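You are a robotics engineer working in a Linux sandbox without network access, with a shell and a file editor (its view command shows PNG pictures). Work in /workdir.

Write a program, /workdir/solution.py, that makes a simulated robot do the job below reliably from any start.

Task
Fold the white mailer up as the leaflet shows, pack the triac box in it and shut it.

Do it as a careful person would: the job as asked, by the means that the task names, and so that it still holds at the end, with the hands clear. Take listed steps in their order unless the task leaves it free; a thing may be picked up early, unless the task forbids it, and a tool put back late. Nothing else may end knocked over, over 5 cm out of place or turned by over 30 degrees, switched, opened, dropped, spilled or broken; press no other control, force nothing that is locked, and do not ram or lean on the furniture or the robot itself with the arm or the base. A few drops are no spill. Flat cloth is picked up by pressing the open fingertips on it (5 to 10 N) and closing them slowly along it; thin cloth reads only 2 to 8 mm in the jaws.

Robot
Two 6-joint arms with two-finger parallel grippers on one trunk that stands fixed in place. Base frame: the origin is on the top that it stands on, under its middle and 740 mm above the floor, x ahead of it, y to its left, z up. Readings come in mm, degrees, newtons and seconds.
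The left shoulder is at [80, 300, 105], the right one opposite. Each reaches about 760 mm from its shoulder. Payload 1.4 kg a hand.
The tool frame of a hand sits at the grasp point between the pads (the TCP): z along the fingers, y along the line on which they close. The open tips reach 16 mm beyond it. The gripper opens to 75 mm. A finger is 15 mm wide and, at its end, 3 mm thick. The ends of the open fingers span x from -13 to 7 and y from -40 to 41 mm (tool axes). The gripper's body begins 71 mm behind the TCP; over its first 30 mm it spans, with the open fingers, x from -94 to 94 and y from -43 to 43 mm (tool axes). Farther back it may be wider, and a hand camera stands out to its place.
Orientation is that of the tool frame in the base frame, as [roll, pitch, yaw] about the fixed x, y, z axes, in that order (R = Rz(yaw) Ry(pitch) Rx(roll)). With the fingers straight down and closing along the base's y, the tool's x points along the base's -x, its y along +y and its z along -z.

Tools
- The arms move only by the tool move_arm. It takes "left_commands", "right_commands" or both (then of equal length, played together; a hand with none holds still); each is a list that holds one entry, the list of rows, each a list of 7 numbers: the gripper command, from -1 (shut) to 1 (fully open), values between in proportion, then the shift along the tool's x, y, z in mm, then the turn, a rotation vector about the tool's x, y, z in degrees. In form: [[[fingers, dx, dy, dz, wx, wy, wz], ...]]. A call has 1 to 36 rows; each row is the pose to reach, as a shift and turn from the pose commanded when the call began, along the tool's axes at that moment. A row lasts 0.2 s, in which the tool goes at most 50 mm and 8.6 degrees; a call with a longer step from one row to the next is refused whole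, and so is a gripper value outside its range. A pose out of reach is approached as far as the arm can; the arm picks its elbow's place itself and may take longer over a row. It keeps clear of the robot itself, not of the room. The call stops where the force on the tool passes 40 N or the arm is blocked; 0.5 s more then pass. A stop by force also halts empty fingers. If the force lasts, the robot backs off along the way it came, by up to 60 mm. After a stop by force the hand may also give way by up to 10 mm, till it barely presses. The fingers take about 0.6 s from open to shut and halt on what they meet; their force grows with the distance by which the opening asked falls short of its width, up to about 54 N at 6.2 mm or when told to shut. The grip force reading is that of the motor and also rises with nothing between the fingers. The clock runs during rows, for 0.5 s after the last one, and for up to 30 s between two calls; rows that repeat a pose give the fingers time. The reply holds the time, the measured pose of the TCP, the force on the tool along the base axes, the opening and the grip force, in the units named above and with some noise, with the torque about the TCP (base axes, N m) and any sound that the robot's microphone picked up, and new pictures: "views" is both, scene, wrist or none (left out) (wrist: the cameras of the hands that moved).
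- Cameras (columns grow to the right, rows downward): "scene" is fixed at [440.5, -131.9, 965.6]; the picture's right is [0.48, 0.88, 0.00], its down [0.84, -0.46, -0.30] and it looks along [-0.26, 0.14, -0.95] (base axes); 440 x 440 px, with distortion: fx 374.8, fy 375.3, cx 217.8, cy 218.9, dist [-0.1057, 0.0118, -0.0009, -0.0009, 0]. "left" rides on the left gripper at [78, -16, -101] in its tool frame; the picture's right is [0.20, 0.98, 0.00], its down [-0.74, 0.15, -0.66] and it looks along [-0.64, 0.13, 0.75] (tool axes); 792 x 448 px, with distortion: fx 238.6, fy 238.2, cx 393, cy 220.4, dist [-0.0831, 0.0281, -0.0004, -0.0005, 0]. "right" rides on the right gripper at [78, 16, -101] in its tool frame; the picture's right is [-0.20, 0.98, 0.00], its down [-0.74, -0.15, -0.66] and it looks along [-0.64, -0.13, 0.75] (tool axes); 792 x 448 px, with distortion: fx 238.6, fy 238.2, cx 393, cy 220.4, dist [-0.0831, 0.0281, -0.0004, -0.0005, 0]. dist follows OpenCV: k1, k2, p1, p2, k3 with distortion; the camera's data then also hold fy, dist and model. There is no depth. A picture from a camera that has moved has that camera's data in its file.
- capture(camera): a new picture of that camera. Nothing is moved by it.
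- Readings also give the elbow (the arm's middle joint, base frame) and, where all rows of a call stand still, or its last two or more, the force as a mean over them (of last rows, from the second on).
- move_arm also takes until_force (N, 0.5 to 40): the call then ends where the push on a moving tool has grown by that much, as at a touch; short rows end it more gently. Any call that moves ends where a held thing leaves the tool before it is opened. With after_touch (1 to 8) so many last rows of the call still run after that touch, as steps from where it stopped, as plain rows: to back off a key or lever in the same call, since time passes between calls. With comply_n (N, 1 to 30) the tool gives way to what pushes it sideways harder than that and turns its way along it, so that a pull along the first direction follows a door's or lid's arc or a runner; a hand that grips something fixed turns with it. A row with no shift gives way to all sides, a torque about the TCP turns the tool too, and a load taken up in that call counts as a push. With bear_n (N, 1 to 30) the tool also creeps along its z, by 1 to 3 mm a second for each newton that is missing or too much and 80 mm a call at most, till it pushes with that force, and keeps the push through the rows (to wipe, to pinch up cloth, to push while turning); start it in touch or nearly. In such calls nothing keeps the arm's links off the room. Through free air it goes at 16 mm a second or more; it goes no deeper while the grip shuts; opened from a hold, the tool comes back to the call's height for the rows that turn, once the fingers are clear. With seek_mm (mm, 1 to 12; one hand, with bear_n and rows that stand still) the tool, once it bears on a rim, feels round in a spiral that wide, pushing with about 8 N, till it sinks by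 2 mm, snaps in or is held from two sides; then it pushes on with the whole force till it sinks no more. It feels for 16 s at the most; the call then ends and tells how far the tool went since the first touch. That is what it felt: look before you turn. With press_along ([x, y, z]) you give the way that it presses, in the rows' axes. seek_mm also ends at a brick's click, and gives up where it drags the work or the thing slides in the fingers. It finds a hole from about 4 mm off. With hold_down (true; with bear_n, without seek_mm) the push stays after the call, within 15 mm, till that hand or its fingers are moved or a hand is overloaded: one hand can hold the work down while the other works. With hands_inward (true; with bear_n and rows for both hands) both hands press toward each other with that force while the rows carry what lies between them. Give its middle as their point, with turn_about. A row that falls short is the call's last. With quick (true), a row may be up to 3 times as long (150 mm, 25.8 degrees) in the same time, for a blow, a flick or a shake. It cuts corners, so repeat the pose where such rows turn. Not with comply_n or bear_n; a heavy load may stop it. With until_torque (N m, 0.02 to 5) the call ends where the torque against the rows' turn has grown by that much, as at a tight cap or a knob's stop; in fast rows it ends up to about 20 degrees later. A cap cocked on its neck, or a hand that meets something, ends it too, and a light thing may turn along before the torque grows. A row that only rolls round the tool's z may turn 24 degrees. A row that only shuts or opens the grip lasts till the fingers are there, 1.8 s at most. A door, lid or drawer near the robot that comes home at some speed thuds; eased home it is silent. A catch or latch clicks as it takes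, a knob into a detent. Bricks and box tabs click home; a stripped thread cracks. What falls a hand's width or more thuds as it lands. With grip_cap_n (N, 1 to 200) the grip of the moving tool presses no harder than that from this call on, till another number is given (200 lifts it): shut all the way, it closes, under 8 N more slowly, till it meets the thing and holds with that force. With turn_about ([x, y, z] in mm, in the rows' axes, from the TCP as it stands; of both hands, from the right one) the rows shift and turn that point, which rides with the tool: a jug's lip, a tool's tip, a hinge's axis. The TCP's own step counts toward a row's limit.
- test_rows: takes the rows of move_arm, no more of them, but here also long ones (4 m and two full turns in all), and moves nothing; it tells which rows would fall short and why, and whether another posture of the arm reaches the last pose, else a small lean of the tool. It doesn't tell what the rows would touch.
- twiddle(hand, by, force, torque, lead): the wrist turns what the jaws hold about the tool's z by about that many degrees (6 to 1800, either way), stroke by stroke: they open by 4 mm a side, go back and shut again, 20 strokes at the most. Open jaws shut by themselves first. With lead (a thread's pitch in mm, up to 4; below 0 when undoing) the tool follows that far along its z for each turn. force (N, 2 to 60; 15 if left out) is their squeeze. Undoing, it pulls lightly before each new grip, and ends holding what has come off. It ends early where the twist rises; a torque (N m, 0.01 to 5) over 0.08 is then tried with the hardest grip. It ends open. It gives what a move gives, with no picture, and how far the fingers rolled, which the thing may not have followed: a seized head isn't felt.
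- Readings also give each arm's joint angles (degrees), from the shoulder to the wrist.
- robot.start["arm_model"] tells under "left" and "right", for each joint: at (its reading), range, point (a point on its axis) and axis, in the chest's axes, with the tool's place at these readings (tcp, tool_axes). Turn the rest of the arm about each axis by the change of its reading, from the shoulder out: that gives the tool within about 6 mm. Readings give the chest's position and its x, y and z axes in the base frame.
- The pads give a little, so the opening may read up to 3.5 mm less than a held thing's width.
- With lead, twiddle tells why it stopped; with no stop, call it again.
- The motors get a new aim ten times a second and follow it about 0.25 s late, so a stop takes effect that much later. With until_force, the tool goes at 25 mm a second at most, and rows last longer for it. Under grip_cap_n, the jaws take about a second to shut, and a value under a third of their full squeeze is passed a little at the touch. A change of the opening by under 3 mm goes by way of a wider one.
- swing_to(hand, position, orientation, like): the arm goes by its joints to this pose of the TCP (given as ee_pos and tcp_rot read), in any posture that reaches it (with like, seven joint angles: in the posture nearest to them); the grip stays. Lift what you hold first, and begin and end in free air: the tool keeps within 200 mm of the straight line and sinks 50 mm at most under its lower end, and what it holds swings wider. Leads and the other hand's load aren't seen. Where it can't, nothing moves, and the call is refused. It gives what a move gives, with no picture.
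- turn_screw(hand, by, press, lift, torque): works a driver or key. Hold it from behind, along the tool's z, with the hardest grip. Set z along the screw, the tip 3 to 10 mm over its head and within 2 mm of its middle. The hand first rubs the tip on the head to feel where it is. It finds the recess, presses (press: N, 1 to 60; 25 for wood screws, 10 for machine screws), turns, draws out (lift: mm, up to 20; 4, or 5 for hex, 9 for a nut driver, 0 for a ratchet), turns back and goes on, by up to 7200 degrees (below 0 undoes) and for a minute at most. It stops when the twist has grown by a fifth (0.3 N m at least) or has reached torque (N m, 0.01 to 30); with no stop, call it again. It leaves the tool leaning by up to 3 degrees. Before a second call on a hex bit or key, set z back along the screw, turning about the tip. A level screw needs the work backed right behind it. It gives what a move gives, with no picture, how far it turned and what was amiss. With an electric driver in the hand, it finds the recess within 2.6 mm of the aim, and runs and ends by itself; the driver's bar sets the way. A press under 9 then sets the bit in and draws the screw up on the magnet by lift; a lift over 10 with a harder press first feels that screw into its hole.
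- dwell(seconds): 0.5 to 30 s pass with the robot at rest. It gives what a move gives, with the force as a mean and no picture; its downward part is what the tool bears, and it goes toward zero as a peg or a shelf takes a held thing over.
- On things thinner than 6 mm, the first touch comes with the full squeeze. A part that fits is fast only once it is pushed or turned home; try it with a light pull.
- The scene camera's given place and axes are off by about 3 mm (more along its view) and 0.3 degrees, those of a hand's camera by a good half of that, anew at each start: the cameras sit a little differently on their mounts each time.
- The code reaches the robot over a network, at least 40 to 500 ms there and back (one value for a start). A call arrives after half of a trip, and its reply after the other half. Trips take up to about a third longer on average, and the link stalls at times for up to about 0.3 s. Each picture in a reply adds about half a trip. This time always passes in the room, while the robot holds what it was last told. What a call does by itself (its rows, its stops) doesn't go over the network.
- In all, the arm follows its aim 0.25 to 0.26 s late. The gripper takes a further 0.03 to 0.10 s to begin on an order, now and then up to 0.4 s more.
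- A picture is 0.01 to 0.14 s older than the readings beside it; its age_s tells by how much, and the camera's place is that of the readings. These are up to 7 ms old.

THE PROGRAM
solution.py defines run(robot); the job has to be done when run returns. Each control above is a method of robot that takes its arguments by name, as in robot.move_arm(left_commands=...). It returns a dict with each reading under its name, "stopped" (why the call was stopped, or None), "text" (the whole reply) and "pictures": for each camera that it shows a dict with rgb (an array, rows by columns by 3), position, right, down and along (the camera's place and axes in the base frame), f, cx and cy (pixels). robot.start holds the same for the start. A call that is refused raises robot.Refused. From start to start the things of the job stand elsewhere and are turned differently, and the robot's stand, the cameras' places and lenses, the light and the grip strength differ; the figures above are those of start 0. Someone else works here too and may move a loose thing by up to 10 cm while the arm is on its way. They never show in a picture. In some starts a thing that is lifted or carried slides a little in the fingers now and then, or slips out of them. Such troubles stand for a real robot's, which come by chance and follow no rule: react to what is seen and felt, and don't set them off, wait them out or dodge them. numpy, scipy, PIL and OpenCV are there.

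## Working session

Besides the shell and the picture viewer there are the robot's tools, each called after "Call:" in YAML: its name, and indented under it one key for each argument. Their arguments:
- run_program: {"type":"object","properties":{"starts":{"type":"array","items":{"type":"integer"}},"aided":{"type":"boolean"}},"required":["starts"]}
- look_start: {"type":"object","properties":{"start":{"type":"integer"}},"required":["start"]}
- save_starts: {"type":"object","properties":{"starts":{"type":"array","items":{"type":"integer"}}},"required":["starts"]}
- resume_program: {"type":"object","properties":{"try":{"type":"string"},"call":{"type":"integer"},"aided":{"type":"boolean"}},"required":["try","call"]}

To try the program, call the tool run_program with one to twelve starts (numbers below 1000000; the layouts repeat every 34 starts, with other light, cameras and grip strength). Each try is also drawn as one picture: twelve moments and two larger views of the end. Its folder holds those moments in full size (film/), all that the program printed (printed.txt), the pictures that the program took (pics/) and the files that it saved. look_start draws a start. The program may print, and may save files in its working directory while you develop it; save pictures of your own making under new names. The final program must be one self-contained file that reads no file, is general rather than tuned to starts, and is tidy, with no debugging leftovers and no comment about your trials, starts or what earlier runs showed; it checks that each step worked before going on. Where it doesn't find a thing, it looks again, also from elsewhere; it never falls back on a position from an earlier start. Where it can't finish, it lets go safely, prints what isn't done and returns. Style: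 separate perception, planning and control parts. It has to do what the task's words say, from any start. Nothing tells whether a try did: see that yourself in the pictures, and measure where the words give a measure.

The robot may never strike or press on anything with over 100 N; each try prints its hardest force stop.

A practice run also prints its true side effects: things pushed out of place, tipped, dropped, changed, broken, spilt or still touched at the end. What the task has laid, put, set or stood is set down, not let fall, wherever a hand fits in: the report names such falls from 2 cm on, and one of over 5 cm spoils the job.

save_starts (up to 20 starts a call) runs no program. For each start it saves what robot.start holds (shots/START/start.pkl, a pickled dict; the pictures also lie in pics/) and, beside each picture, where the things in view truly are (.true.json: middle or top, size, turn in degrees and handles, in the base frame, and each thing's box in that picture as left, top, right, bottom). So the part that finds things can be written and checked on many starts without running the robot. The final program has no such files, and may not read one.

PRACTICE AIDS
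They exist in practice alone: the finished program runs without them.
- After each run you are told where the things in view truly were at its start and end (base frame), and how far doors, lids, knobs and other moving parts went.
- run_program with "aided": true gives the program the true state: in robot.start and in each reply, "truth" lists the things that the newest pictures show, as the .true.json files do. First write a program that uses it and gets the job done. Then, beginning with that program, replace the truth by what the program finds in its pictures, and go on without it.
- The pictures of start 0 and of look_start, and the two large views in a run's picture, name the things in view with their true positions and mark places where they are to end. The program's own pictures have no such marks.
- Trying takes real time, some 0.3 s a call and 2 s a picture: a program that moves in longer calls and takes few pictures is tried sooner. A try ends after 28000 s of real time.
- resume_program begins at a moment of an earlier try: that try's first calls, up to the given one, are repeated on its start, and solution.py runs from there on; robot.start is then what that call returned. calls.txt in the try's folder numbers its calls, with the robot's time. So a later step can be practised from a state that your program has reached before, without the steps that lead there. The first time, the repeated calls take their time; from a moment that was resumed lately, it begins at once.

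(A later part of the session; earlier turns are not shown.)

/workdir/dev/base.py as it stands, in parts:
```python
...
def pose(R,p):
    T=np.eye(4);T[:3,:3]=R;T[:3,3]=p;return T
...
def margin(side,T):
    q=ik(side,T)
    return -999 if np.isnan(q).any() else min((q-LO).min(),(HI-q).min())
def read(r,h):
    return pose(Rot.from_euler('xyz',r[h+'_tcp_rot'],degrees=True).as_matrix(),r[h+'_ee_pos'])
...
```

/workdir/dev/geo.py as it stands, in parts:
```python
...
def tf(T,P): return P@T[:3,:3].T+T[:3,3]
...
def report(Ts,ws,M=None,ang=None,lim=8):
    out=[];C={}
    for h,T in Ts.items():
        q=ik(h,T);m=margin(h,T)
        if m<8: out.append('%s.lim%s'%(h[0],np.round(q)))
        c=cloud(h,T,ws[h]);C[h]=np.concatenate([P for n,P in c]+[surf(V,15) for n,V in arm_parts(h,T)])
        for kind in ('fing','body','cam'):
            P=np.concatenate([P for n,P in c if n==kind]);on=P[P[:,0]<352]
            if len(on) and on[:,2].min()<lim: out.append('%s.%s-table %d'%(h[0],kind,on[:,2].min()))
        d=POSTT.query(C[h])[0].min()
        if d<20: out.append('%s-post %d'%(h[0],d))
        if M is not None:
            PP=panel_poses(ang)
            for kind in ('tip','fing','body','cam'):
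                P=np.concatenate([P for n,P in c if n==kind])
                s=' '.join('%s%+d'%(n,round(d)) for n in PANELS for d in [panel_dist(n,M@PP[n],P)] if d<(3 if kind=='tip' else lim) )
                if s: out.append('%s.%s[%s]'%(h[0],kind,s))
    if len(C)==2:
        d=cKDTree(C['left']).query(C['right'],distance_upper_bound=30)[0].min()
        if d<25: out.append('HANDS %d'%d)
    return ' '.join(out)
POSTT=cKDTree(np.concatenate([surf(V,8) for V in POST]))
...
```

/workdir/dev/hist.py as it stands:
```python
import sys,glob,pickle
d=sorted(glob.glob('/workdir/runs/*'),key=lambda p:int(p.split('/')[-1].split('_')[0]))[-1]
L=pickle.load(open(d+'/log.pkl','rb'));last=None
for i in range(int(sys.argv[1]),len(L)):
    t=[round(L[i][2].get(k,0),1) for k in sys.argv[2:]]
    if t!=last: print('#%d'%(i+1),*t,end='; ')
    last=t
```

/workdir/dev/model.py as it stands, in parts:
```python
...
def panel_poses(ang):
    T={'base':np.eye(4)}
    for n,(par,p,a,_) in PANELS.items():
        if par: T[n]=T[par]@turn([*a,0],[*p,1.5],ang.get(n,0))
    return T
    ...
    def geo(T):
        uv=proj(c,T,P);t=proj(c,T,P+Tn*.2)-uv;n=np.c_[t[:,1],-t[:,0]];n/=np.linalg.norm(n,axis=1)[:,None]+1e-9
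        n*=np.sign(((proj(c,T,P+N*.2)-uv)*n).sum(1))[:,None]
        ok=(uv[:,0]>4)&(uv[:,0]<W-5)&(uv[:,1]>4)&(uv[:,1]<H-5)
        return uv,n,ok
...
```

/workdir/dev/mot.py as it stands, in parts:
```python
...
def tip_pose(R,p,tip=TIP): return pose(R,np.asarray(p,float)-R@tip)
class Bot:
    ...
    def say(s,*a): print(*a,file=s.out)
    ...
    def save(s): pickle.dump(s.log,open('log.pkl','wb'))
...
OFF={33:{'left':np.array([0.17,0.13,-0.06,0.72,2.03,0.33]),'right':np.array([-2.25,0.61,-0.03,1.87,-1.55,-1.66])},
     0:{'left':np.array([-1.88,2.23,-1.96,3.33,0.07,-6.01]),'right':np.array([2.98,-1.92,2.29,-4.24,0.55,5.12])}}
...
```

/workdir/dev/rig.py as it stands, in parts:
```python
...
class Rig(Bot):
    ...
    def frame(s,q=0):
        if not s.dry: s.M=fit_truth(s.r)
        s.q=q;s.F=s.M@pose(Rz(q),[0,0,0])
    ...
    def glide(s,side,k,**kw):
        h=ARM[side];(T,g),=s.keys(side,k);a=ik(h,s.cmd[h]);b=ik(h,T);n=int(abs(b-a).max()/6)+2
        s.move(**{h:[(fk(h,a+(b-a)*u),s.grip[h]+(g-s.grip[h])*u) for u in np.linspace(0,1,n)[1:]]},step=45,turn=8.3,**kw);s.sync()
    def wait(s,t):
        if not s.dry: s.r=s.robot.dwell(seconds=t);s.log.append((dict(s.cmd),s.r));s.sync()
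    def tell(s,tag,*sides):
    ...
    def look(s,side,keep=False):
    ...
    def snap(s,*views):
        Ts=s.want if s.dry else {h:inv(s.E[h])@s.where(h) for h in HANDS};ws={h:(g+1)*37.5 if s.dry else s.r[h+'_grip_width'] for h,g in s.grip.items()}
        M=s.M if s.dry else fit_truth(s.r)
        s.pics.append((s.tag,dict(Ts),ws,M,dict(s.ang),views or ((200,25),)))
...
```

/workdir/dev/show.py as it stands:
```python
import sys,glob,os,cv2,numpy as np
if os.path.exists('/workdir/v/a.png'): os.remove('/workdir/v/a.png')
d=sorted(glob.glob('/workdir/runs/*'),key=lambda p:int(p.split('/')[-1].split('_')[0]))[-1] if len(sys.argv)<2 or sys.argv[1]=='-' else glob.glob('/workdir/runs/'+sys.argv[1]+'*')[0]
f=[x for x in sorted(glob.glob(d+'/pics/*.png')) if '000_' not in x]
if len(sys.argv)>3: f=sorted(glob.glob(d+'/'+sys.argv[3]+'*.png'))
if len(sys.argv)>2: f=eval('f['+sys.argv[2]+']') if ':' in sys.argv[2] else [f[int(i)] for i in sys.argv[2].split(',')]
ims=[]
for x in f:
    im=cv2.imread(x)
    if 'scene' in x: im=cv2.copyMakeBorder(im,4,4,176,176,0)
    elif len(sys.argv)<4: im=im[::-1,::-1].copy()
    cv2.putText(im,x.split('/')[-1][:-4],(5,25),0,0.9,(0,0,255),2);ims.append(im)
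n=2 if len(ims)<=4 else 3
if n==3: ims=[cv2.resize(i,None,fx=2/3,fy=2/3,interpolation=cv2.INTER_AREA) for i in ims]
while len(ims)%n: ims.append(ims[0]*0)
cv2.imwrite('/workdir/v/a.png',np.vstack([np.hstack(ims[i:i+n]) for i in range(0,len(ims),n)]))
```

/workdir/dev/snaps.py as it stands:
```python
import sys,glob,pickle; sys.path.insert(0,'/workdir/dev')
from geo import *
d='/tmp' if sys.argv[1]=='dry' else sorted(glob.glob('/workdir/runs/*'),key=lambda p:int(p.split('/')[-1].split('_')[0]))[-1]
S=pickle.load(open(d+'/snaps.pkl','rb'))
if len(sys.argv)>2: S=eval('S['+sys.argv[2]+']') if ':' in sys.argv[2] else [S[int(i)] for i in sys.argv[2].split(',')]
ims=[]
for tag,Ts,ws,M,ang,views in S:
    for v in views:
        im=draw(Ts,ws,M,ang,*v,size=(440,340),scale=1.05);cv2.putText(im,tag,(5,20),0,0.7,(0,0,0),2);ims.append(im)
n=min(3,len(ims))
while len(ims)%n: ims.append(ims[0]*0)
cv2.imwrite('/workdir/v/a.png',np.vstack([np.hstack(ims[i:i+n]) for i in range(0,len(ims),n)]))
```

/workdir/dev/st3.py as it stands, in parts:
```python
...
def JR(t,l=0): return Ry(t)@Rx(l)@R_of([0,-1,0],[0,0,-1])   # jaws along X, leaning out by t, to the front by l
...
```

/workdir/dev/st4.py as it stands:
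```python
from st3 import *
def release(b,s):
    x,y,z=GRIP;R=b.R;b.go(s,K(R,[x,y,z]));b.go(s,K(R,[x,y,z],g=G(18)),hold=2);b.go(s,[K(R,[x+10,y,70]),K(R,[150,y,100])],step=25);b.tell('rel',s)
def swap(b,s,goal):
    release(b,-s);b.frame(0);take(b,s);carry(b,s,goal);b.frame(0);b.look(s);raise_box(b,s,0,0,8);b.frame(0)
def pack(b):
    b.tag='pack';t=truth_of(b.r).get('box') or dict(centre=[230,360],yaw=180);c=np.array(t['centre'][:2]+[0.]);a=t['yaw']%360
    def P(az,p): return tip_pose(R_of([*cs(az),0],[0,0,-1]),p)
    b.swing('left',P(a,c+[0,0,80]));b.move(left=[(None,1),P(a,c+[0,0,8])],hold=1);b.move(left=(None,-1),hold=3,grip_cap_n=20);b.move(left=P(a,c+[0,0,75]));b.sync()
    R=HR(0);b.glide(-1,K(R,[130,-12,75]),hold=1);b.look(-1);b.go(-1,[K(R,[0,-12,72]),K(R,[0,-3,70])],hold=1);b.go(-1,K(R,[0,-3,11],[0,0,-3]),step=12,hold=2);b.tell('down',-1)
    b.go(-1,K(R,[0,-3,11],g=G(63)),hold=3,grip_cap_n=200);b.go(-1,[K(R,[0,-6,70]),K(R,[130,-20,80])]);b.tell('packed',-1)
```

```bash
cd /workdir; cat > dev/st5.py <<'E'
from st4 import *
def steady(b,s):
    b.tag='steady';R=HR(42,30)
    b.glide(s,K(R,[110,-40,110],g=-1),hold=1);b.look(s);b.go(s,[K(R,[25,-8,70]),K(R,[25,-8,40])],step=20);b.go(s,K(R,[25,-8,33],[0,0,-18]),hold=1,step=12);b.tell('steady',s)
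def unsteady(b,s):
    R=HR(42,30);b.go(s,[K(R,[25,-8,38]),K(R,[30,-15,70]),K(R,[130,-40,100])],step=20)
def wing(b,s,dwell=6):
    b.tag='wing';R=HR(65);u,v=48,31
    def key(a,f,w=50,off=0,g=None):
        p,n=on(b,s,'w',dict(w=a,L=L0,B=B0),[76.7+v,99.6+u,-1.2-off]);return K(R,p,f*n,g=G(w) if g is None else g,tip=[-7,w/2+1.2,16],ang={own(s,'w'):a} if f else None)
    L0,B0=b.ang['L'],b.ang['B'];k=key(0,0,off=14);b.glide(s,K(R,k['p']+[40,0,0],g=k['g'],tip=k['tip']),hold=1);b.look(s);L0,B0=b.ang['L'],b.ang['B']
    b.go(s,[key(0,0,off=14),key(0,0,off=3)],step=15)
    for A in ((10,25),(40,55),(70,85),(100,115)):
        b.go(s,[key(a,4) for a in A],step=10,hold=1);b.tell('w%d'%A[-1],s)
    b.snap((200,30))
    b.go(s,[key(130,3.5,38),key(145,2,27)],step=10,hold=1);b.tell('w145',s)
    b.go(s,key(175,0,8,g=-1),hold=4,grip_cap_n=15);b.tell('pinch',s);b.snap((200,30));b.wait(dwell);b.tell('dwell',s)
    b.go(s,[key(150,0,28),key(120,0,45),key(90,0,50,2)],step=10,grip_cap_n=200);k=key(90,0,50,2);b.go(s,K(R,k['p']+[60,0,10],tip=k['tip'],ang={own(s,'w'):100}));b.tell('free',s)
def flap(b,s,top=112,dwell=4):
    b.tag='flap';L0,B0=b.ang['L'],b.ang['B']
    def key(a,g=None,back=0):
        p,n=on(b,s,'T',dict(T=a,L=L0,B=B0),[45,199+25,1.5]);R=Rx(a+L0+B0-90)@HR(48);return K(R,p-back*R[:,2],g=g,ang=dict(T=a) if not back else None)
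    b.go(s,K(HR(55),[150,50,190],g=G(50)));b.go(s,key(0,G(50),45),hold=1);b.look(s);L0,B0=b.ang['L'],b.ang['B']
    b.go(s,key(0),hold=1,step=15);b.go(s,key(0,-1),hold=3);b.tell('grip',s)
    b.go(s,[key(a) for a in np.linspace(0,top,9)[1:]],hold=1);b.tell('roll',s);b.snap((200,30));b.wait(dwell)
    b.go(s,[key(a) for a in np.linspace(top,62,4)[1:]]);b.go(s,key(62,G(24)),hold=2);b.go(s,key(62,None,50));b.tell('free',s)
def wall_press(b,s,f=25):
    b.tag='press';R=JR(50,20);tip=[5,-2.3,16]
    b.go(s,K(R,[110,-20,85],g=-1,tip=tip),hold=1);b.look(s);b.go(s,K(R,[84.5,-20,58],tip=tip),hold=1);b.go(s,K(R,[84.5,-20,51],[0,0,-4],tip=tip),hold=1,step=8);b.tell('touch',s)
    b.go(s,K(R,[84.5,-20,51],[0,0,-f],tip=tip),hold=1,step=8);b.tell('press',s)
def tuck(b,s,d=24,X=-20,MT=210,ML=220):
    b.tag='tuck';B0=b.ang['B'];L0=b.ang['L'];T0=b.ang['T'];tip=[5,0,16]
    def key(L,T,mt=0,ml=0,off=0,shift=(0,0,0)):
        p,n=on(b,s,'T',dict(T=T,L=L,B=B0),[X,199+d,-off]);t=np.cross(n,[1,0,0]);N=mt/d;f=(ml-N*(99.4*cs(T)[0]+d))/(99.4*cs(T)[1])
        return K(Rx(np.clip(L+T-105,-5,68))@HR(42),p+shift,N*n+f*t,g=-1,tip=tip,ang=dict(L=L,T=T) if mt else None)
    k=key(L0,T0,off=12);b.go(s,[K(HR(45,30),[110,0,200],g=-1),K(k['R'],k['p']+[60,0,15],tip=tip),k],hold=1);b.go(s,key(L0,T0,40,60),hold=1,step=8);b.tell('touch',s)
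    sh=np.zeros(3)
    for L,T in ((10,75),(22,86),(34,97),(45,106),(55,112),(63,113),(70,113),(75,112)):
        k=key(L,T,MT,ML if L>12 else 150,shift=sh);b.go(s,k,hold=1,step=10);b.tell('L%dT%d'%(L,T),s)
        if not b.dry: sh+=.6*(k['p']-sh-at(b,s));b.say('     ',sh)
        if L in(45,75): b.snap((90*s+180,10))
    k=key(75,100,0,0,0);b.go(s,[k,K(k['R'],k['p']+[0,-15,0],tip=tip)],hold=1,step=10);b.tell('off',s);b.wait(2);b.tell('wait',s)
E
cat > solution.py <<'E'
import sys; sys.path.insert(0,'/workdir/dev')
from st5 import *
def run(robot):
    b=Rig(robot,OFF[33],(35,187))
    if b.dry: b.M=pose(Rz(268),[244,23,0])
    try:
        b.frame(0);b.tell('start')
        steady(b,-1);wing(b,1);unsteady(b,-1);b.frame(0);steady(b,1);wing(b,-1);flap(b,-1);unsteady(b,1);b.frame(0);wall_press(b,1);tuck(b,-1)
    finally: b.save()
E
python dev/dry.py 33; python dev/snaps.py dry
```

```text
steady [25 -8 33] l.fing[F+8] l.body[F+6]
wing [108  63  97] l.fing[F+8] l.body[F+6] r.fing[rw+3]
w55 [90 29 99] l.fing[F+8] l.body[F+6]
w115 [53 37 99] l.fing[F+8] l.body[F+6] r.fing[L+4 T+5 rw+5]
dwell [64 29 99] l.fing[F+8] l.body[F+6]
steady [25 -8 33] r.fing[F+8] r.body[F+6 rt+8]
wing [108  63  97] l.fing[lw+3] r.fing[F+8] r.body[F+6 rt+8]
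w55 [90 29 99] r.fing[F+8] r.body[F+6 rt+8]
w115 [53 37 99] l.fing[L+4 T+5 lw+5] r.fing[F+8] r.body[F+6 rt+8]
dwell [64 29 99] r.fing[F+8] r.body[F+6 rt+8]
flap [150  50 190] l.lim[  1.  -5. 101.  86.  35. -92.] r.fing[F+8] r.body[F+6 rt+8] cmd:l.lim
flap [ 78  63 204] r.fing[F+8] r.body[F+6 rt+8]
flap [ 45  62 174] l.fing[T-2] r.fing[F+8] r.body[F+6 rt+8]
grip [ 45  35 153] l.lim[ 59. -42. 173. -35.  99. -82.] l.fing[T-2] r.fing[F+8] r.body[F+6 rt+8] cmd:l.lim
grip [ 45  35 147] l.lim[ 60.  -9. 182. -86. 100. -94.] l.fing[T-2 lw+6] r.fing[F+8] r.body[F+6 rt+8] HANDS 24 cmd:l.lim
LIMIT left [ 59.9 -31.5 178.3 -56.1  98.  -88.3]
roll [ 45  35 148] l.lim[ 60. -20. 181. -73. 100. -92.] l.fing[T-1 lw+8] r.fing[F+8] r.body[F+6 rt+8] cmd:l.lim
roll [ 45  36 155] l.lim[ 58. -45. 168. -24.  97. -78.] l.fing[T-2] r.fing[F+8] r.body[F+6 rt+8] cmd:l.lim
roll [ 45  39 162] l.fing[T-2] r.fing[F+8] r.body[F+6 rt+8]
LIMIT left [  56.9   46.7  180.5 -150.4   93.3 -105.6]
roll [ 45  39 162] r.fing[F+8] r.body[F+6 rt+8]
L75T112 [-20 -45  58] l-post 19 cmd:l-post 19
```

View /workdir/v/a.png

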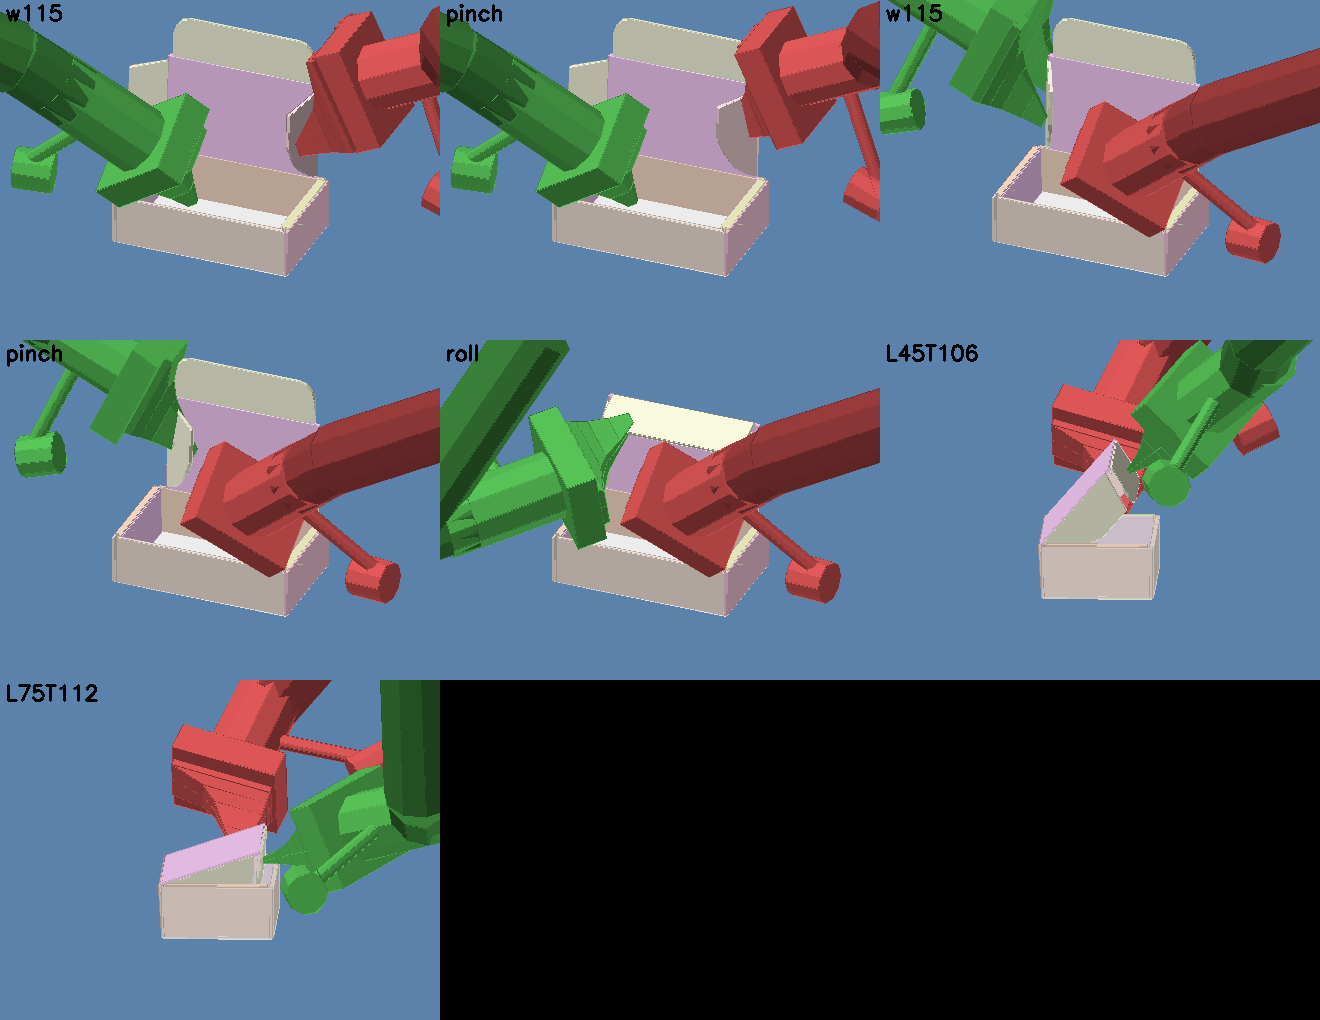

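```bash
cd /workdir; cat > /tmp/s.py <<'E'
import sys; sys.path.insert(0,'/workdir/dev')
from st5 import *
m=np.diag([-1,1,1.]);f=np.diag([1,-1,1.])
for bx,by,yaw in ((245,23,0),(245,-20,0),(245,-50,0),(245,-80,0),(200,-50,0),(245,-50,20),(245,-50,-20),(245,0,-20),(245,0,20)):
  M=pose(Rz(-90+yaw),[bx,by,0]);out=[]
  for t in (45,55,65,75):
    w=[]
    for a in (0,30,60,90,110):
        P=panel_poses(dict(B=87,L=0,T=a))['T'];p=geo.tf(P,np.array([45,224,1.5]));R=Rx(a-3)@HR(t)
        T=M@tip_pose(m@R@f,m@p);w.append((margin('left',T),a,ik('left',T)))
    mm=min(w,key=lambda x:x[0]);out.append('t%d m%d a%d j%d'%(t,mm[0],mm[1],1+np.argmin(np.minimum(mm[2]-LO,HI-mm[2]))))
  print(bx,by,yaw,out)
E
python /tmp/s.py
```

```text
245 23 0 ['t45 m-56 a110 j4', 't55 m-55 a110 j4', 't65 m-43 a110 j4', 't75 m-26 a110 j4']
245 -20 0 ['t45 m-39 a110 j4', 't55 m-36 a110 j4', 't65 m-29 a110 j4', 't75 m-18 a110 j4']
245 -50 0 ['t45 m-31 a110 j4', 't55 m-28 a110 j4', 't65 m-22 a110 j4', 't75 m-13 a110 j4']
245 -80 0 ['t45 m-25 a110 j4', 't55 m-22 a110 j4', 't65 m-17 a110 j4', 't75 m-10 a110 j4']
200 -50 0 ['t45 m-36 a110 j4', 't55 m-33 a110 j4', 't65 m-28 a110 j4', 't75 m-18 a110 j4']
245 -50 20 ['t45 m-34 a110 j4', 't55 m-27 a110 j4', 't65 m-22 a110 j4', 't75 m-14 a110 j4']
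245 -50 -20 ['t45 m-31 a110 j4', 't55 m-26 a110 j4', 't65 m-20 a110 j4', 't75 m-12 a110 j4']
245 0 -20 ['t45 m-43 a110 j4', 't55 m-37 a110 j4', 't65 m-30 a110 j4', 't75 m-24 a110 j4']
245 0 20 ['t45 m-45 a110 j4', 't55 m-40 a110 j4', 't65 m-35 a110 j4', 't75 m-24 a110 j4']
```

```bash
cd /workdir; cat > /tmp/s.py <<'E'
import sys; sys.path.insert(0,'/workdir/dev')
from st5 import *
m=np.diag([-1,1,1.]);f=np.diag([1,-1,1.])
for bx,by,Lb in ((245,23,-20),(245,23,-30),(245,0,-20),(245,0,-30),(245,-25,-20),(245,-25,-30),(245,-50,-15),(245,-50,-25),(200,0,-30),(200,-30,-30),(280,0,-30)):
  M=pose(Rz(-90),[bx,by,0]);out=[]
  for t in (45,55,65,75):
    w=[]
    for a in (0,30,60,90,108):
        L=Lb*a/108;P=panel_poses(dict(B=87,L=L,T=a))['T'];p=geo.tf(P,np.array([45,224,1.5]));R=Rx(a-3+L)@HR(t)
        T=M@tip_pose(m@R@f,m@p);w.append((margin('left',T),a,ik('left',T)))
    mm=min(w,key=lambda x:x[0]);out.append('t%d m%d a%d j%d'%(t,mm[0],mm[1],1+np.argmin(np.minimum(mm[2]-LO,HI-mm[2]))))
  print(bx,by,Lb,out)
E
python /tmp/s.py
```

```text
245 23 -20 ['t45 m1 a108 j3', 't55 m0 a108 j3', 't65 m0 a108 j3', 't75 m2 a108 j3']
245 23 -30 ['t45 m8 a108 j3', 't55 m6 a108 j3', 't65 m6 a108 j3', 't75 m8 a108 j3']
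245 0 -20 ['t45 m4 a108 j3', 't55 m2 a108 j3', 't65 m2 a108 j3', 't75 m4 a108 j3']
245 0 -30 ['t45 m11 a108 j3', 't55 m9 a108 j3', 't65 m8 a108 j3', 't75 m9 a108 j3']
245 -25 -20 ['t45 m9 a108 j3', 't55 m6 a108 j3', 't65 m5 a108 j3', 't75 m7 a108 j3']
245 -25 -30 ['t45 m15 a108 j3', 't55 m12 a108 j3', 't65 m11 a108 j3', 't75 m12 a108 j3']
245 -50 -15 ['t45 m11 a108 j4', 't55 m8 a108 j3', 't65 m7 a108 j3', 't75 m8 a108 j3']
245 -50 -25 ['t45 m16 a108 j3', 't55 m13 a108 j3', 't65 m11 a108 j3', 't75 m12 a108 j3']
200 0 -30 ['t45 m8 a108 j3', 't55 m4 a108 j3', 't65 m2 a108 j3', 't75 m2 a108 j3']
200 -30 -30 ['t45 m12 a108 j3', 't55 m8 a108 j3', 't65 m5 a108 j3', 't75 m5 a108 j3']
280 0 -30 ['t45 m15 a108 j3', 't55 m13 a108 j3', 't65 m14 a108 j3', 't75 m16 a108 j3']
```

```bash
cd /workdir; python - <<'E'
s=open('dev/st5.py').read()
s=s.replace("""        p,n=on(b,s,'T',dict(T=a,L=L0,B=B0),[45,199+25,1.5]);R=Rx(a+L0+B0-90)@HR(48);return K(R,p-back*R[:,2],g=g,ang=dict(T=a) if not back else None)""",
"""        L=L0+(-26-L0)*np.clip((a-30)/(top-30),0,1);p,n=on(b,s,'T',dict(T=a,L=L,B=B0),[45,199+25,1.5]);R=Rx(a+L+B0-90)@HR(48)
        return K(R,p-back*R[:,2],[0,3*np.clip((a-62)/20,0,1),0],g=g,ang=dict(T=a,L=L) if not back else None)""")
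s=s.replace("K(HR(55),[150,50,190],g=G(50))","K(HR(60,10),[140,50,170],g=G(50))").replace("R=HR(42,30)","R=HR(36,26)")
open('dev/st5.py','w').write(s)
s=open('solution.py').read()
s=s.replace("steady(b,-1);wing(b,1);unsteady(b,-1);b.frame(0);steady(b,1);wing(b,-1);flap(b,-1);unsteady(b,1);b.frame(0);wall_press(b,1);tuck(b,-1)","steady(b,1);wing(b,-1);unsteady(b,1);b.frame(0);steady(b,-1);wing(b,1);flap(b,1);unsteady(b,-1);b.frame(0);wall_press(b,-1);tuck(b,1)")
open('solution.py','w').write(s)
E
python dev/dry.py 33
```

```text
steady [25 -8 70] HANDS 19 cmd:HANDS 19
steady [25 -8 33] HANDS 22
wing [108  63  97] l.fing[lw+3]
w115 [53 37 99] l.fing[L+4 T+5 lw+5]
wing [108  63  97] r.fing[rw+3]
w115 [53 37 99] r.fing[L+4 T+5 rw+5]
flap [ 45  62 174] r.fing[T-2]
grip [ 45  73 147] r.fing[T-1 rw+6] HANDS 20
roll [ 45  65 156] r.fing[T-2]
L55T112 [-20 -36  76] r-post 19
L70T113 [-20 -40  57] r-post 12 cmd:r-post 17
```

```bash
cd /workdir; sed -i 's/Rx(np.clip(L+T-105,-5,68))@HR(42)/Rx(np.clip(L+T-105,-5,56))@HR(42)/' dev/st5.py; sed -i 's/        steady(b,1);wing/        b.go(-1,K(HR(45),[160,0,100]));steady(b,1);wing/' solution.py; python dev/dry.py 33
```

```text
wing [108  63  97] l.fing[lw+3]
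w115 [53 37 99] l.fing[L+4 T+5 lw+5]
wing [108  63  97] r.fing[rw+3]
w115 [53 37 99] r.fing[L+4 T+5 rw+5]
flap [ 45  62 174] r.fing[T-2]
grip [ 45  73 147] r.fing[T-1 rw+6] HANDS 20
roll [ 45  65 156] r.fing[T-2]
L75T112 [-20 -60  58] r-post 17 cmd:r-post 17
```

Call:
resume_program:
  try: "035_start33"
  call: 187
  aided: true

```text
start 33: the program ran to its end; ended at 600 s after 62 calls; force stops 0; side effects: none; picture: runs/036_start33/film.png
truly, at the start (base frame, mm): white mailer middle [252.0, -7.0, 2.0], turned 89.0 degrees; triac box middle [228.0, 252.0, 14.0], turned -118.0 degrees; white mailer inside top [248.0, -7.0, 3.0], turned 89.0 degrees; white mailer right inner wall middle [256.0, 159.0, 2.0], turned to 0.0 degrees (shut 90.0, open 0.0); white mailer left inner wall middle [248.0, -174.0, 2.0], turned to 0.0 degrees (shut 90.0, open 0.0); white mailer left front ear middle [324.0, -116.0, 2.0], turned to -0.0 degrees (shut 90.0, open 0.0); white mailer right front ear middle [329.0, 98.0, 2.0], turned to -0.0 degrees (shut 90.0, open 0.0); white mailer left wall top middle [249.0, -147.0, 2.0], turned to -0.0 degrees (shut 90.0, open 0.0); white mailer right wall top middle [256.0, 132.0, 2.0], turned to 0.0 degrees (shut 90.0, open 0.0); white mailer left outer wall middle [249.0, -120.0, 2.0], turned to -0.0 degrees (shut 90.0, open 0.0); white mailer right outer wall middle [255.0, 105.0, 2.0], turned to -0.0 degrees (shut 90.0, open 0.0); white mailer left back ear middle [175.0, -112.0, 2.0], turned to 0.0 degrees (shut 90.0, open 0.0); white mailer right back ear middle [181.0, 102.0, 2.0], turned to 0.0 degrees (shut 90.0, open 0.0); white mailer front wall middle [327.0, -9.0, 2.0], turned to 0.0 degrees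 (shut 90.0, open 0.0); white mailer right lid wing middle [104.0, 91.0, 2.0], turned to 0.0 degrees (shut 90.0, open 0.0); white mailer left lid wing middle [99.0, -98.0, 2.0], turned to 0.0 degrees (shut 90.0, open 0.0)
truly, at the end (base frame, mm): white mailer middle [288.0, 27.0, 2.0], turned -90.0 degrees; triac box middle [276.0, 22.0, 17.0], turned 90.0 degrees; white mailer front wall middle [236.0, 27.0, 25.0], turned to 89.8 degrees (shut 90.0, open 0.0); white mailer tuck flap middle [252.0, 27.0, 121.0], turned to 59.9 degrees (shut 90.0, open 0.0); white mailer lid middle [305.0, 27.0, 87.0], turned to 39.7 degrees (shut 90.0, open 0.0); white mailer left wall top middle [288.0, 112.0, 49.0], turned to 95.1 degrees (shut 90.0, open 0.0); white mailer left outer wall middle [288.0, 115.0, 26.0], turned to 89.4 degrees (shut 90.0, open 0.0); white mailer left inner wall middle [288.0, 108.0, 26.0], turned to 84.0 degrees (shut 90.0, open 0.0); white mailer left lid wing middle [305.0, 121.0, 88.0], turned to -0.8 degrees (shut 90.0, open 0.0); white mailer right lid wing middle [291.0, -47.0, 77.0], turned to 101.8 degrees (shut 90.0, open 0.0); white mailer right wall top middle [287.0, -58.0, 50.0], turned to 81.0 degrees (shut 90.0, open 0.0); white mailer right inner wall middle [287.0, -55.0, 27.0], turned to 98.0 degrees (shut 90.0, open 0.0); white mailer right outer wall middle [287.0, -62.0, 26.0], turned to 89.5 degrees (shut 90.0, open 0.0); white mailer back wall middle [339.0, 26.0, 26.0], turned to 91.5 degrees (shut 90.0, open 0.0); white mailer right back ear middle [316.0, -59.0, 24.0], turned to 89.4 degrees (shut 90.0, open 0.0); leaflet middle [-209.0, 15.0, 133.0], turned 101.0 degrees
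truly, parts that move: white mailer right inner wall turns from 90 (shut) to 0 (open) degrees: 0 at the start, 0 to 110.4 on the way, 98 at the end; white mailer left inner wall turns from 90 (shut) to 0 (open) degrees: 0 at the start, 0 to 96.9 on the way, 84 at the end; white mailer left front ear turns from 90 (shut) to 0 (open) degrees: -0 at the start, -0 to -0 on the way, -0 at the end; white mailer right front ear turns from 90 (shut) to 0 (open) degrees: -0 at the start, -8.8 to 159.3 on the way, 89.4 at the end; white mailer left wall top turns from 90 (shut) to 0 (open) degrees: -0 at the start, -0 to 95.2 on the way, 95.1 at the end; white mailer right wall top turns from 90 (shut) to 0 (open) degrees: 0 at the start, 0 to 98.5 on the way, 81 at the end; white mailer left outer wall turns from 90 (shut) to 0 (open) degrees: -0 at the start, -0 to 89.5 on the way, 89.4 at the end; white mailer right outer wall turns from 90 (shut) to 0 (open) degrees: -0 at the start, -0 to 90.7 on the way, 89.5 at the end
```

```bash
cd /workdir; ./o
```

```text
03:32:04
start #187 M0,0,0°t0| F90 rfe89 lbe89 rbe89 lo89 ro90 lt82 rt81 li97 ri98  
look right 136 310 [1.3 2.  1.5]
steady#192 r[34 -17 26] e[9 -9 -7] F[3 -4 21] w0 M0,0,0°t0| B86  
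look left 106 165 [-1.5  2.8 -0.2]
w25 #196 l[104 39 101] e[-2 -7 3] F[2 3 0] w50 M0,0,0°t0| B92 L5 lw14  
w55 #197 l[97 34 101] e[0 1 3] F[4 5 2] w50 M0,0,0°t0| L9 lw23  
w85 #198 l[84 40 103] e[2 13 4] F[4 2 0] w50 M0,0,0°t0| lw16  
w115 #199 l[66 45 106] e[0 18 7] F[3 2 0] w50 M0,0,0°t0|  
w145 #200 l[55 53 103] e[2 16 5] F[1 1 1] w27 M0,0,0°t0| L6  
pinch #201 l[48 57 99] e[2 5 1] F[2 3 1] w0 M0,0,0°t0| L4 lw13  
dwell #202 l[48 57 99] e[2 5 1] F[1 1 1] w0 M0,0,0°t0|  
free #204 l[142 25 108] e[1 -1 -1] F[-3 -1 1] w50 M0,0,0°t0| L2 lw7  
look left 142 281 [0.6 0.1 1.4]
steady#209 l[37 -18 26] e[12 -10 -7] F[6 -5 24] w0 M0,0,0°t0|  
look right 100 141 [ 0.1 -6.4 -1.6]
w25 #213 r[105 31 97] e[-1 -6 0] F[1 4 2] w49 M0,0,0°t0| L8 rw23  
w55 #214 r[95 19 97] e[-1 -5 1] F[2 2 0] w49 M0,0,0°t0| rw52  
w85 #215 r[80 16 99] e[-2 -1 3] F[2 0 0] w50 M0,0,0°t0| L3 rw82  
w115 #216 r[65 20 100] e[-1 2 4] F[2 -1 0] w50 M0,0,0°t0| L0 rw110  
w145 #217 r[54 33 98] e[1 6 2] F[2 0 0] w26 M0,0,0°t0| B87 rw134  
pinch #218 r[49 44 95] e[3 2 -2] F[3 2 2] w6 M0,0,0°t0| B89 L3 rw172  
dwell #219 r[49 44 95] e[3 3 -2] F[2 0 0] w5 M0,0,0°t0|  
free #221 r[141 18 104] e[0 1 -1] F[-1 0 1] w49 M0,0,0°t0| rw102  
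look right 83 193 [ 5.6 -2.5  0.3]
grip #226 r[46 50 174] e[1 0 1] F[1 0 1] w2 M0,0,0°t0| L0  
roll #227 r[47 70 149] e[2 -2 8] F[8 -9 7] w2 M-1,5,3°t0| B82 L-12 T104  
free #231 r[82 25 186] e[0 2 3] F[1 2 0] w24 M-1,5,3°t0| L-1 T60  
REACH
look left 142 248 [ 1.7 -0.2  0.2]
touch #236 l[125 0 49] e[41 20 -2] F[0 -1 -1] w0 M0,0,0°t0|  
press #237 l[209 55 16] e[125 75 -35] F[0 0 0] w0 M0,0,0°t0|  
touch #239 r[-18 55 159] e[2 1 -5] F[0 0 1] w0 M0,0,0°t0| L3  
L10T75#240 r[-17 39 151] e[3 9 -4] F[0 0 9] w0 M0,0,0°t0| B88 L9 T66  
      [-2.1 -5.1  2.2]
L22T86#241 r[-17 8 145] e[5 5 0] F[1 -1 9] w0 M0,0,0°t0| B92 L21 T69  
      [-3.9 -4.8  0.9]
L34T97#242 r[-17 -20 120] e[7 -7 -7] F[-1 -5 7] w0 M0,7,0°t1| L47 lt91 li88 lw4  
      [-5.5  2.4  4.3]
L45T106#243 r[-11 -13 93] e[14 3 -21] F[-3 -1 3] w0 M6,35,-1°t0| L65 T66 lt95 li84 lw-7  
      [-10.9  -1.1  14.2]
L55T112#244 r[-11 -15 91] e[20 12 -18] F[-1 -1 2] w0 M6,35,-1°t0|  
      [-16.3  -7.4  16.3]
L63T113#245 r[-12 -19 86] e[24 19 -12] F[2 0 2] w0 M6,35,-1°t0| L69 T65 lw-10  
      [-21.  -14.6  13.9]
L70T113#246 r[-14 -26 76] e[26 23 -9] F[0 -1 1] w0 M6,35,-1°t0|  
      [-24.3 -19.5  10.8]
L75T112#247 r[-18 -30 69] e[26 25 -5] F[1 -1 1] w0 M6,36,-1°t0| L72 lw-12  
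      [-25.6 -22.9   7.2]
off #248 r[-21 -55 64] e[-1 1 0] F[0 0 -1] w0 M5,36,-1°t0| L40 T60 lw-1  
wait #249 r[-21 -55 64] e[-1 1 0] F[0 0 0] w0 M5,36,-1°t0|  
left hand out of reach, approached as far as the arm can: row 6 (row 6: the arm would meet the robot's body; short by 1.0 mm and 5.0 degrees)
```

```bash
cd /workdir; grep -A22 -E '^#23[3-7] ' runs/036_start33/replies.txt | grep -vE 'right_|chest|torque|grasp|grip_w' | cut -c1-220; python dev/hist.py 187 B L T lw rw | cut -c1-1200; python dev/show.py - 0:9 fit
```

```text
#233 clock: 569.5
left_ee_pos: [213.4, 161.6, 109.7]
left_tcp_rot: [-179.5, 47.3, 114.6]
left_force: [-0.9, 1.1, -0.3]
left_joint angles: [24.8, -45.9, 0.0, 144.3, 42.5, 61.0, -30.3]
left_elbow: [-91.9, 370.6, 288.4]
left hand out of reach, approached as far as the arm can: row 6 (row 6: the arm would meet the robot's body; short by 1.0 mm and 5.0 degrees)
left joints allow a turn about the tool's z of: [90.0, 0.0]
#235 clock: 571.6
left_ee_pos: [226.9, 145.9, 79.3]
left_tcp_rot: [-179.5, 47.5, 114.6]
left_force: [0.4, 0.2, 0.5]
left_joint angles: [28.0, -40.8, 0.0, 150.2, 29.9, 62.9, -27.4]
left_elbow: [-74.9, 372.8, 303.6]
left joints allow a turn about the tool's z of: [90.0, -160.0]
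#236 clock: 573.4
left_ee_pos: [245.1, 157.3, 66.6]
left_tcp_rot: [178.9, 46.2, 117.3]
left_force: [-1.5, 0.1, -0.7]
left_joint angles: [24.6, -37.6, 0.0, 151.4, 26.2, 64.6, -28.2]
left_elbow: [-70.0, 356.2, 317.5]
left joints allow a turn about the tool's z of: [90.0, -160.0]
#237 clock: 577.0
left_ee_pos: [297.9, 237.0, 33.5]
left_tcp_rot: [165.1, 39.8, 126.8]
left_force: [-0.3, 0.2, -0.2]
left_joint angles: [11.6, -31.7, 0.0, 155.9, 15.3, 77.4, -31.5]
left_elbow: [-57.9, 323.8, 332.6]
left joints allow a turn about the tool's z of: [90.0, -160.0]
#238 clock: 580.9
left_ee_pos: [297.9, 236.8, 33.5]
left_tcp_rot: [165.1, 39.8, 126.8]
#188 86.5 1.0 0.0 1.3 0.0; #191 86.3 1.0 0.0 1.3 0.0; #196 91.6 5.4 0.0 14.2 0.0; #197 91.6 8.8 0.0 23.1 0.0; #198 91.6 9.9 0.0 16.5 0.0; #199 91.6 8.9 0.0 15.8 0.0; #200 91.6 6.5 0.0 16.5 0.0; #201 91.6 3.9 0.0 13.0 0.0; #202 91.6 4.0 0.0 13.0 0.0; #203 91.6 10.5 0.0 12.5 0.0; #204 91.6 1.9 0.0 7.1 0.0; #213 91.6 8.3 0.0 7.1 23.3; #214 91.6 7.4 0.0 7.1 51.9; #215 91.6 2.6 0.0 7.1 82.5; #216 91.5 -0.4 0.0 7.1 110.3; #217 86.8 -0.3 0.0 7.1 133.5; #218 89.3 2.6 0.0 7.1 172.0; #219 89.4 1.6 0.0 7.1 172.0; #220 89.4 1.3 0.0 7.1 102.0; #226 89.4 0.4 0.4 7.1 102.0; #227 82.2 -11.6 104.2 7.0 102.3; #228 82.1 -11.5 104.2 7.0 102.5; #229 82.4 0.9 59.6 7.0 102.0; #230 82.6 -1.0 59.7 7.0 102.0; #239 82.7 2.8 60.8 7.0 102.0; #240 87.6 8.7 65.8 7.0 102.0; #241 91.6 20.8 68.7 7.0 102.0; #242 91.3 46.7 68.1 3.9 101.9; #243 91.4 65.0 66.5 -6.9 101.9; #244 91.4 66.4 66.0 -8.2 101.9; #245 91.5 69.3 64.9 -10.5 101.9; #246 91.5 70.6 65.1 -11.6 101.9; #247 91.5 71.5 66.0 -12.5 101.9; #248 91.5 39.7 59.9 -0.8 101.8; 
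```

View /workdir/v/a.png

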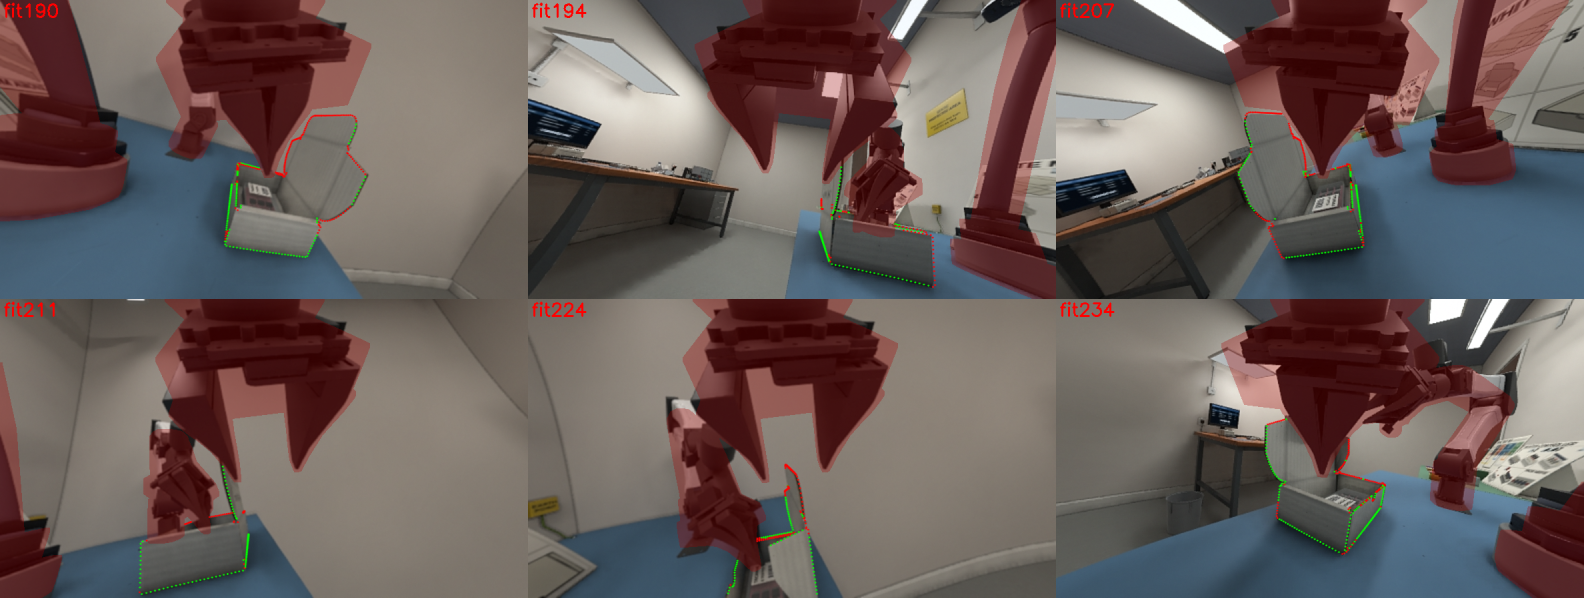

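```bash
cd /workdir; python - <<'E'
s=open('dev/st5.py').read()
a=s.index('def wing');b=s.index('def flap')
s=s[:a]+'''def wing(b,s,dwell=5):
    b.tag='wing';u,v=38,28
    def key(a,f,w=50,off=0,g=None):
        yaw=np.interp(a,[30,90],[22,0]);off+=9*np.tan(np.radians(max(0,yaw+10-a)));lid=np.interp(a,[0,10,50,100],[0,1,1,0])*(f>0)
        p,n=on(b,s,'w',dict(w=a,L=L0+3*lid,B=B0+(91-B0)*lid),[76.7+v-4*(a>140),99.6+u,-1.2-off])
        return K(Rz(-yaw)@HR(65),p,f*n,g=G(w) if g is None else g,tip=[-7,w/2+1.2,16],ang={own(s,'w'):a} if f else None)
    L0,B0=b.ang['L'],b.ang['B'];k=key(0,0,off=12);b.glide(s,K(k['R'],k['p']+[40,0,0],g=k['g'],tip=k['tip']),hold=1);b.look(s);L0,B0=b.ang['L'],b.ang['B']
    b.go(s,[key(0,0,off=12),key(0,0,off=3)],step=15)
    for A,f in (((10,25),3.6),((40,55),4.4),((70,85),4.4),((100,115),4.4)):
        b.go(s,[key(a,f) for a in A],step=10,hold=1);b.tell('w%d'%A[-1],s)
    b.go(s,[key(130,3.5,36),key(145,2,26)],step=10,hold=1);b.tell('w145',s)
    b.go(s,key(175,0,8,g=-1),hold=4,grip_cap_n=15);b.tell('pinch',s);b.snap((200,30));b.wait(dwell);b.tell('dwell',s)
    b.go(s,[key(150,0,28),key(120,0,45),key(90,0,50,2)],step=10,grip_cap_n=200);k=key(90,0,50,2);b.go(s,K(k['R'],k['p']+[60,0,10],tip=k['tip'],ang={own(s,'w'):100}));b.tell('free',s)
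'''+s[b:]
s=s.replace("L=L0+(-26-L0)*","L=L0+(-20-L0)*").replace("R=JR(50,20);tip=[5,-2.3,16]","R=HR(60,25);tip=[5,0,16]")
a=s.index('def tuck')
s=s[:a]+'''def tuck(b,s,d=25,X=-20,MT=210,ML=220):
    b.tag='tuck';B0=b.ang['B'];L0=b.ang['L'];T0=b.ang['T'];tip=[5,0,16]
    def key(L,T,mt=0,ml=0,off=0,shift=(0,0,0),B=91.5):
        p,n=on(b,s,'T',dict(T=T,L=L,B=B),[X,199+d,-off]);t=np.cross(n,[1,0,0]);N=mt/d;f=(ml-N*(99.4*cs(T)[0]+d))/(99.4*cs(T)[1])
        return K(Rx(np.clip(L+T-100,-5,56))@HR(42),p+shift,N*n+f*t,g=-1,tip=tip,ang=dict(L=L,T=T,B=B) if mt else None)
    k=key(L0,T0,off=12,B=B0);b.go(s,[K(HR(45,30),[110,0,200],g=-1),K(k['R'],k['p']+[60,0,15],tip=tip),k],hold=1);b.go(s,key(L0+5,T0+2,50,150),hold=1,step=8);b.tell('touch',s)
    sh=np.zeros(3)
    for L,T,mt in ((14,T0+7,130),(22,78,200),(30,89,MT),(38,99,MT),(46,107,MT),(54,112,MT),(62,113,MT),(68,113,MT),(73,112,MT)):
        k=key(L,T,mt,ML,shift=sh);b.go(s,k,hold=1,step=10);b.tell('L%dT%d'%(L,T),s)
        if not b.dry: sh+=.6*(k['p']-sh-at(b,s));b.say('     ',sh)
        if L in(46,73): b.snap((90*s+180,10))
    k=key(73,100,0,0,0);b.go(s,[k,K(k['R'],k['p']+[0,-12,0],tip=tip)],hold=1,step=10);b.tell('off',s);b.wait(2);b.tell('wait',s)
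'''
open('dev/st5.py','w').write(s)
s=open('dev/geo.py').read()
s=s.replace("        d=POSTT.query","""        cam=tf(T,np.array([85,0,-110.]));d=np.linalg.norm(cam-[70,300 if h=='left' else -300,np.clip(cam[2],0,130)])
        if d<110: out.append('%s.cam-shoulder %d'%(h[0],d))
        d=POSTT.query""")
open('dev/geo.py','w').write(s)
E
python dev/dry.py 33
```

```text
wing [105  77  86] l.fing[lw+4]
w115 [59 41 88] l.fing[L+7 lw+8]
w145 [53 52 88] l.fing[L-1 T+3 lw-1]
dwell [57 42 88] l.fing[lw+6]
wing [105  77  86] r.fing[rw+3]
w115 [59 41 88] r.fing[L+7 rw+8]
w145 [53 52 88] r.fing[L-1 T+3 rw-1]
dwell [57 42 88] r.fing[rw+6]
flap [ 45  62 174] r.fing[T-2]
grip [ 45  64 148] r.fing[T-1 rw+6] HANDS 18
grip [ 45  69 141] r.lim[ 62.  -3. 169. -74. 106. -89.] r.fing[T-2 rw+0] HANDS 13 cmd:r.lim
roll [ 45  63 149] r.fing[T-1 rw+8] HANDS 20
roll [ 45  58 157] r.fing[T-2]
touch [ 84 -20  51] cmd:l.lim
L68T113 [-20 -44  51] r.fing[T+7] cmd:l.lim
L73T112 [-20 -49  51] cmd:l.lim
L73T112 [-20 -61  51] r-post 15 cmd:l.lim cmd:r-post 15
```

Call:
resume_program:
  try: "035_start33"
  call: 187
  aided: true

```text
start 33: the program ran to its end; ended at 601 s after 63 calls; force stops 1, the hardest at 40 N; side effects: mailer front is still touched; mailer left roll is still touched; picture: runs/037_start33/film.png
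truly, at the start (base frame, mm): white mailer middle [252.0, -7.0, 2.0], turned 89.0 degrees; triac box middle [228.0, 252.0, 14.0], turned -118.0 degrees; white mailer inside top [248.0, -7.0, 3.0], turned 89.0 degrees; white mailer right inner wall middle [256.0, 159.0, 2.0], turned to 0.0 degrees (shut 90.0, open 0.0); white mailer left inner wall middle [248.0, -174.0, 2.0], turned to 0.0 degrees (shut 90.0, open 0.0); white mailer left front ear middle [324.0, -116.0, 2.0], turned to -0.0 degrees (shut 90.0, open 0.0); white mailer right front ear middle [329.0, 98.0, 2.0], turned to -0.0 degrees (shut 90.0, open 0.0); white mailer left wall top middle [249.0, -147.0, 2.0], turned to -0.0 degrees (shut 90.0, open 0.0); white mailer right wall top middle [256.0, 132.0, 2.0], turned to 0.0 degrees (shut 90.0, open 0.0); white mailer left outer wall middle [249.0, -120.0, 2.0], turned to -0.0 degrees (shut 90.0, open 0.0); white mailer right outer wall middle [255.0, 105.0, 2.0], turned to -0.0 degrees (shut 90.0, open 0.0); white mailer left back ear middle [175.0, -112.0, 2.0], turned to 0.0 degrees (shut 90.0, open 0.0); white mailer right back ear middle [181.0, 102.0, 2.0], turned to 0.0 degrees (shut 90.0, open 0.0); white mailer front wall middle [327.0, -9.0, 2.0], turned to 0.0 degrees (shut 90.0, open 0.0); white mailer right lid wing middle [104.0, 91.0, 2.0], turned to 0.0 degrees (shut 90.0, open 0.0); white mailer left lid wing middle [99.0, -98.0, 2.0], turned to 0.0 degrees (shut 90.0, open 0.0)
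truly, at the end (base frame, mm): white mailer middle [243.0, 56.0, 2.0], turned -93.0 degrees; triac box middle [238.0, 86.0, 17.0], turned 87.0 degrees; white mailer inside top [247.0, 56.0, 3.0], turned -93.0 degrees; white mailer left wall top middle [247.0, 141.0, 49.0], turned to 91.4 degrees (shut 90.0, open 0.0); white mailer front wall middle [191.0, 58.0, 25.0], turned to 89.7 degrees (shut 90.0, open 0.0); white mailer left inner wall middle [247.0, 137.0, 26.0], turned to 87.7 degrees (shut 90.0, open 0.0); white mailer left outer wall middle [247.0, 145.0, 26.0], turned to 89.3 degrees (shut 90.0, open 0.0); white mailer right wall top middle [239.0, -29.0, 50.0], turned to 81.5 degrees (shut 90.0, open 0.0); white mailer right inner wall middle [239.0, -25.0, 27.0], turned to 97.5 degrees (shut 90.0, open 0.0); white mailer left lid wing middle [297.0, 129.0, 103.0], turned to 96.0 degrees (shut 90.0, open 0.0); white mailer right outer wall middle [239.0, -32.0, 26.0], turned to 89.4 degrees (shut 90.0, open 0.0); white mailer right back ear middle [271.0, -30.0, 26.0], turned to 89.4 degrees (shut 90.0, open 0.0); white mailer back wall middle [297.0, 54.0, 26.0], turned to 84.2 degrees (shut 90.0, open 0.0); white mailer lid middle [310.0, 53.0, 98.0], turned to -6.6 degrees (shut 90.0, open 0.0); white mailer right lid wing middle [291.0, -20.0, 103.0], turned to 101.1 degrees (shut 90.0, open 0.0); white mailer tuck flap middle [305.0, 53.0, 160.0], turned to 60.4 degrees (shut 90.0, open 0.0)
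truly, parts that move: white mailer right inner wall turns from 90 (shut) to 0 (open) degrees: 0 at the start, 0 to 98.2 on the way, 97.5 at the end; white mailer left inner wall turns from 90 (shut) to 0 (open) degrees: 0 at the start, 0 to 96.8 on the way, 87.7 at the end; white mailer left front ear turns from 90 (shut) to 0 (open) degrees: -0 at the start, -0 to -0 on the way, -0 at the end; white mailer right front ear turns from 90 (shut) to 0 (open) degrees: -0 at the start, -0 to 89.4 on the way, 89.4 at the end; white mailer left wall top turns from 90 (shut) to 0 (open) degrees: -0 at the start, -0 to 91.7 on the way, 91.4 at the end; white mailer right wall top turns from 90 (shut) to 0 (open) degrees: 0 at the start, 0 to 81.5 on the way, 81.5 at the end; white mailer left outer wall turns from 90 (shut) to 0 (open) degrees: -0 at the start, -0 to 89.5 on the way, 89.3 at the end; white mailer right outer wall turns from 90 (shut) to 0 (open) degrees: -0 at the start, -0 to 89.5 on the way, 89.4 at the end
```

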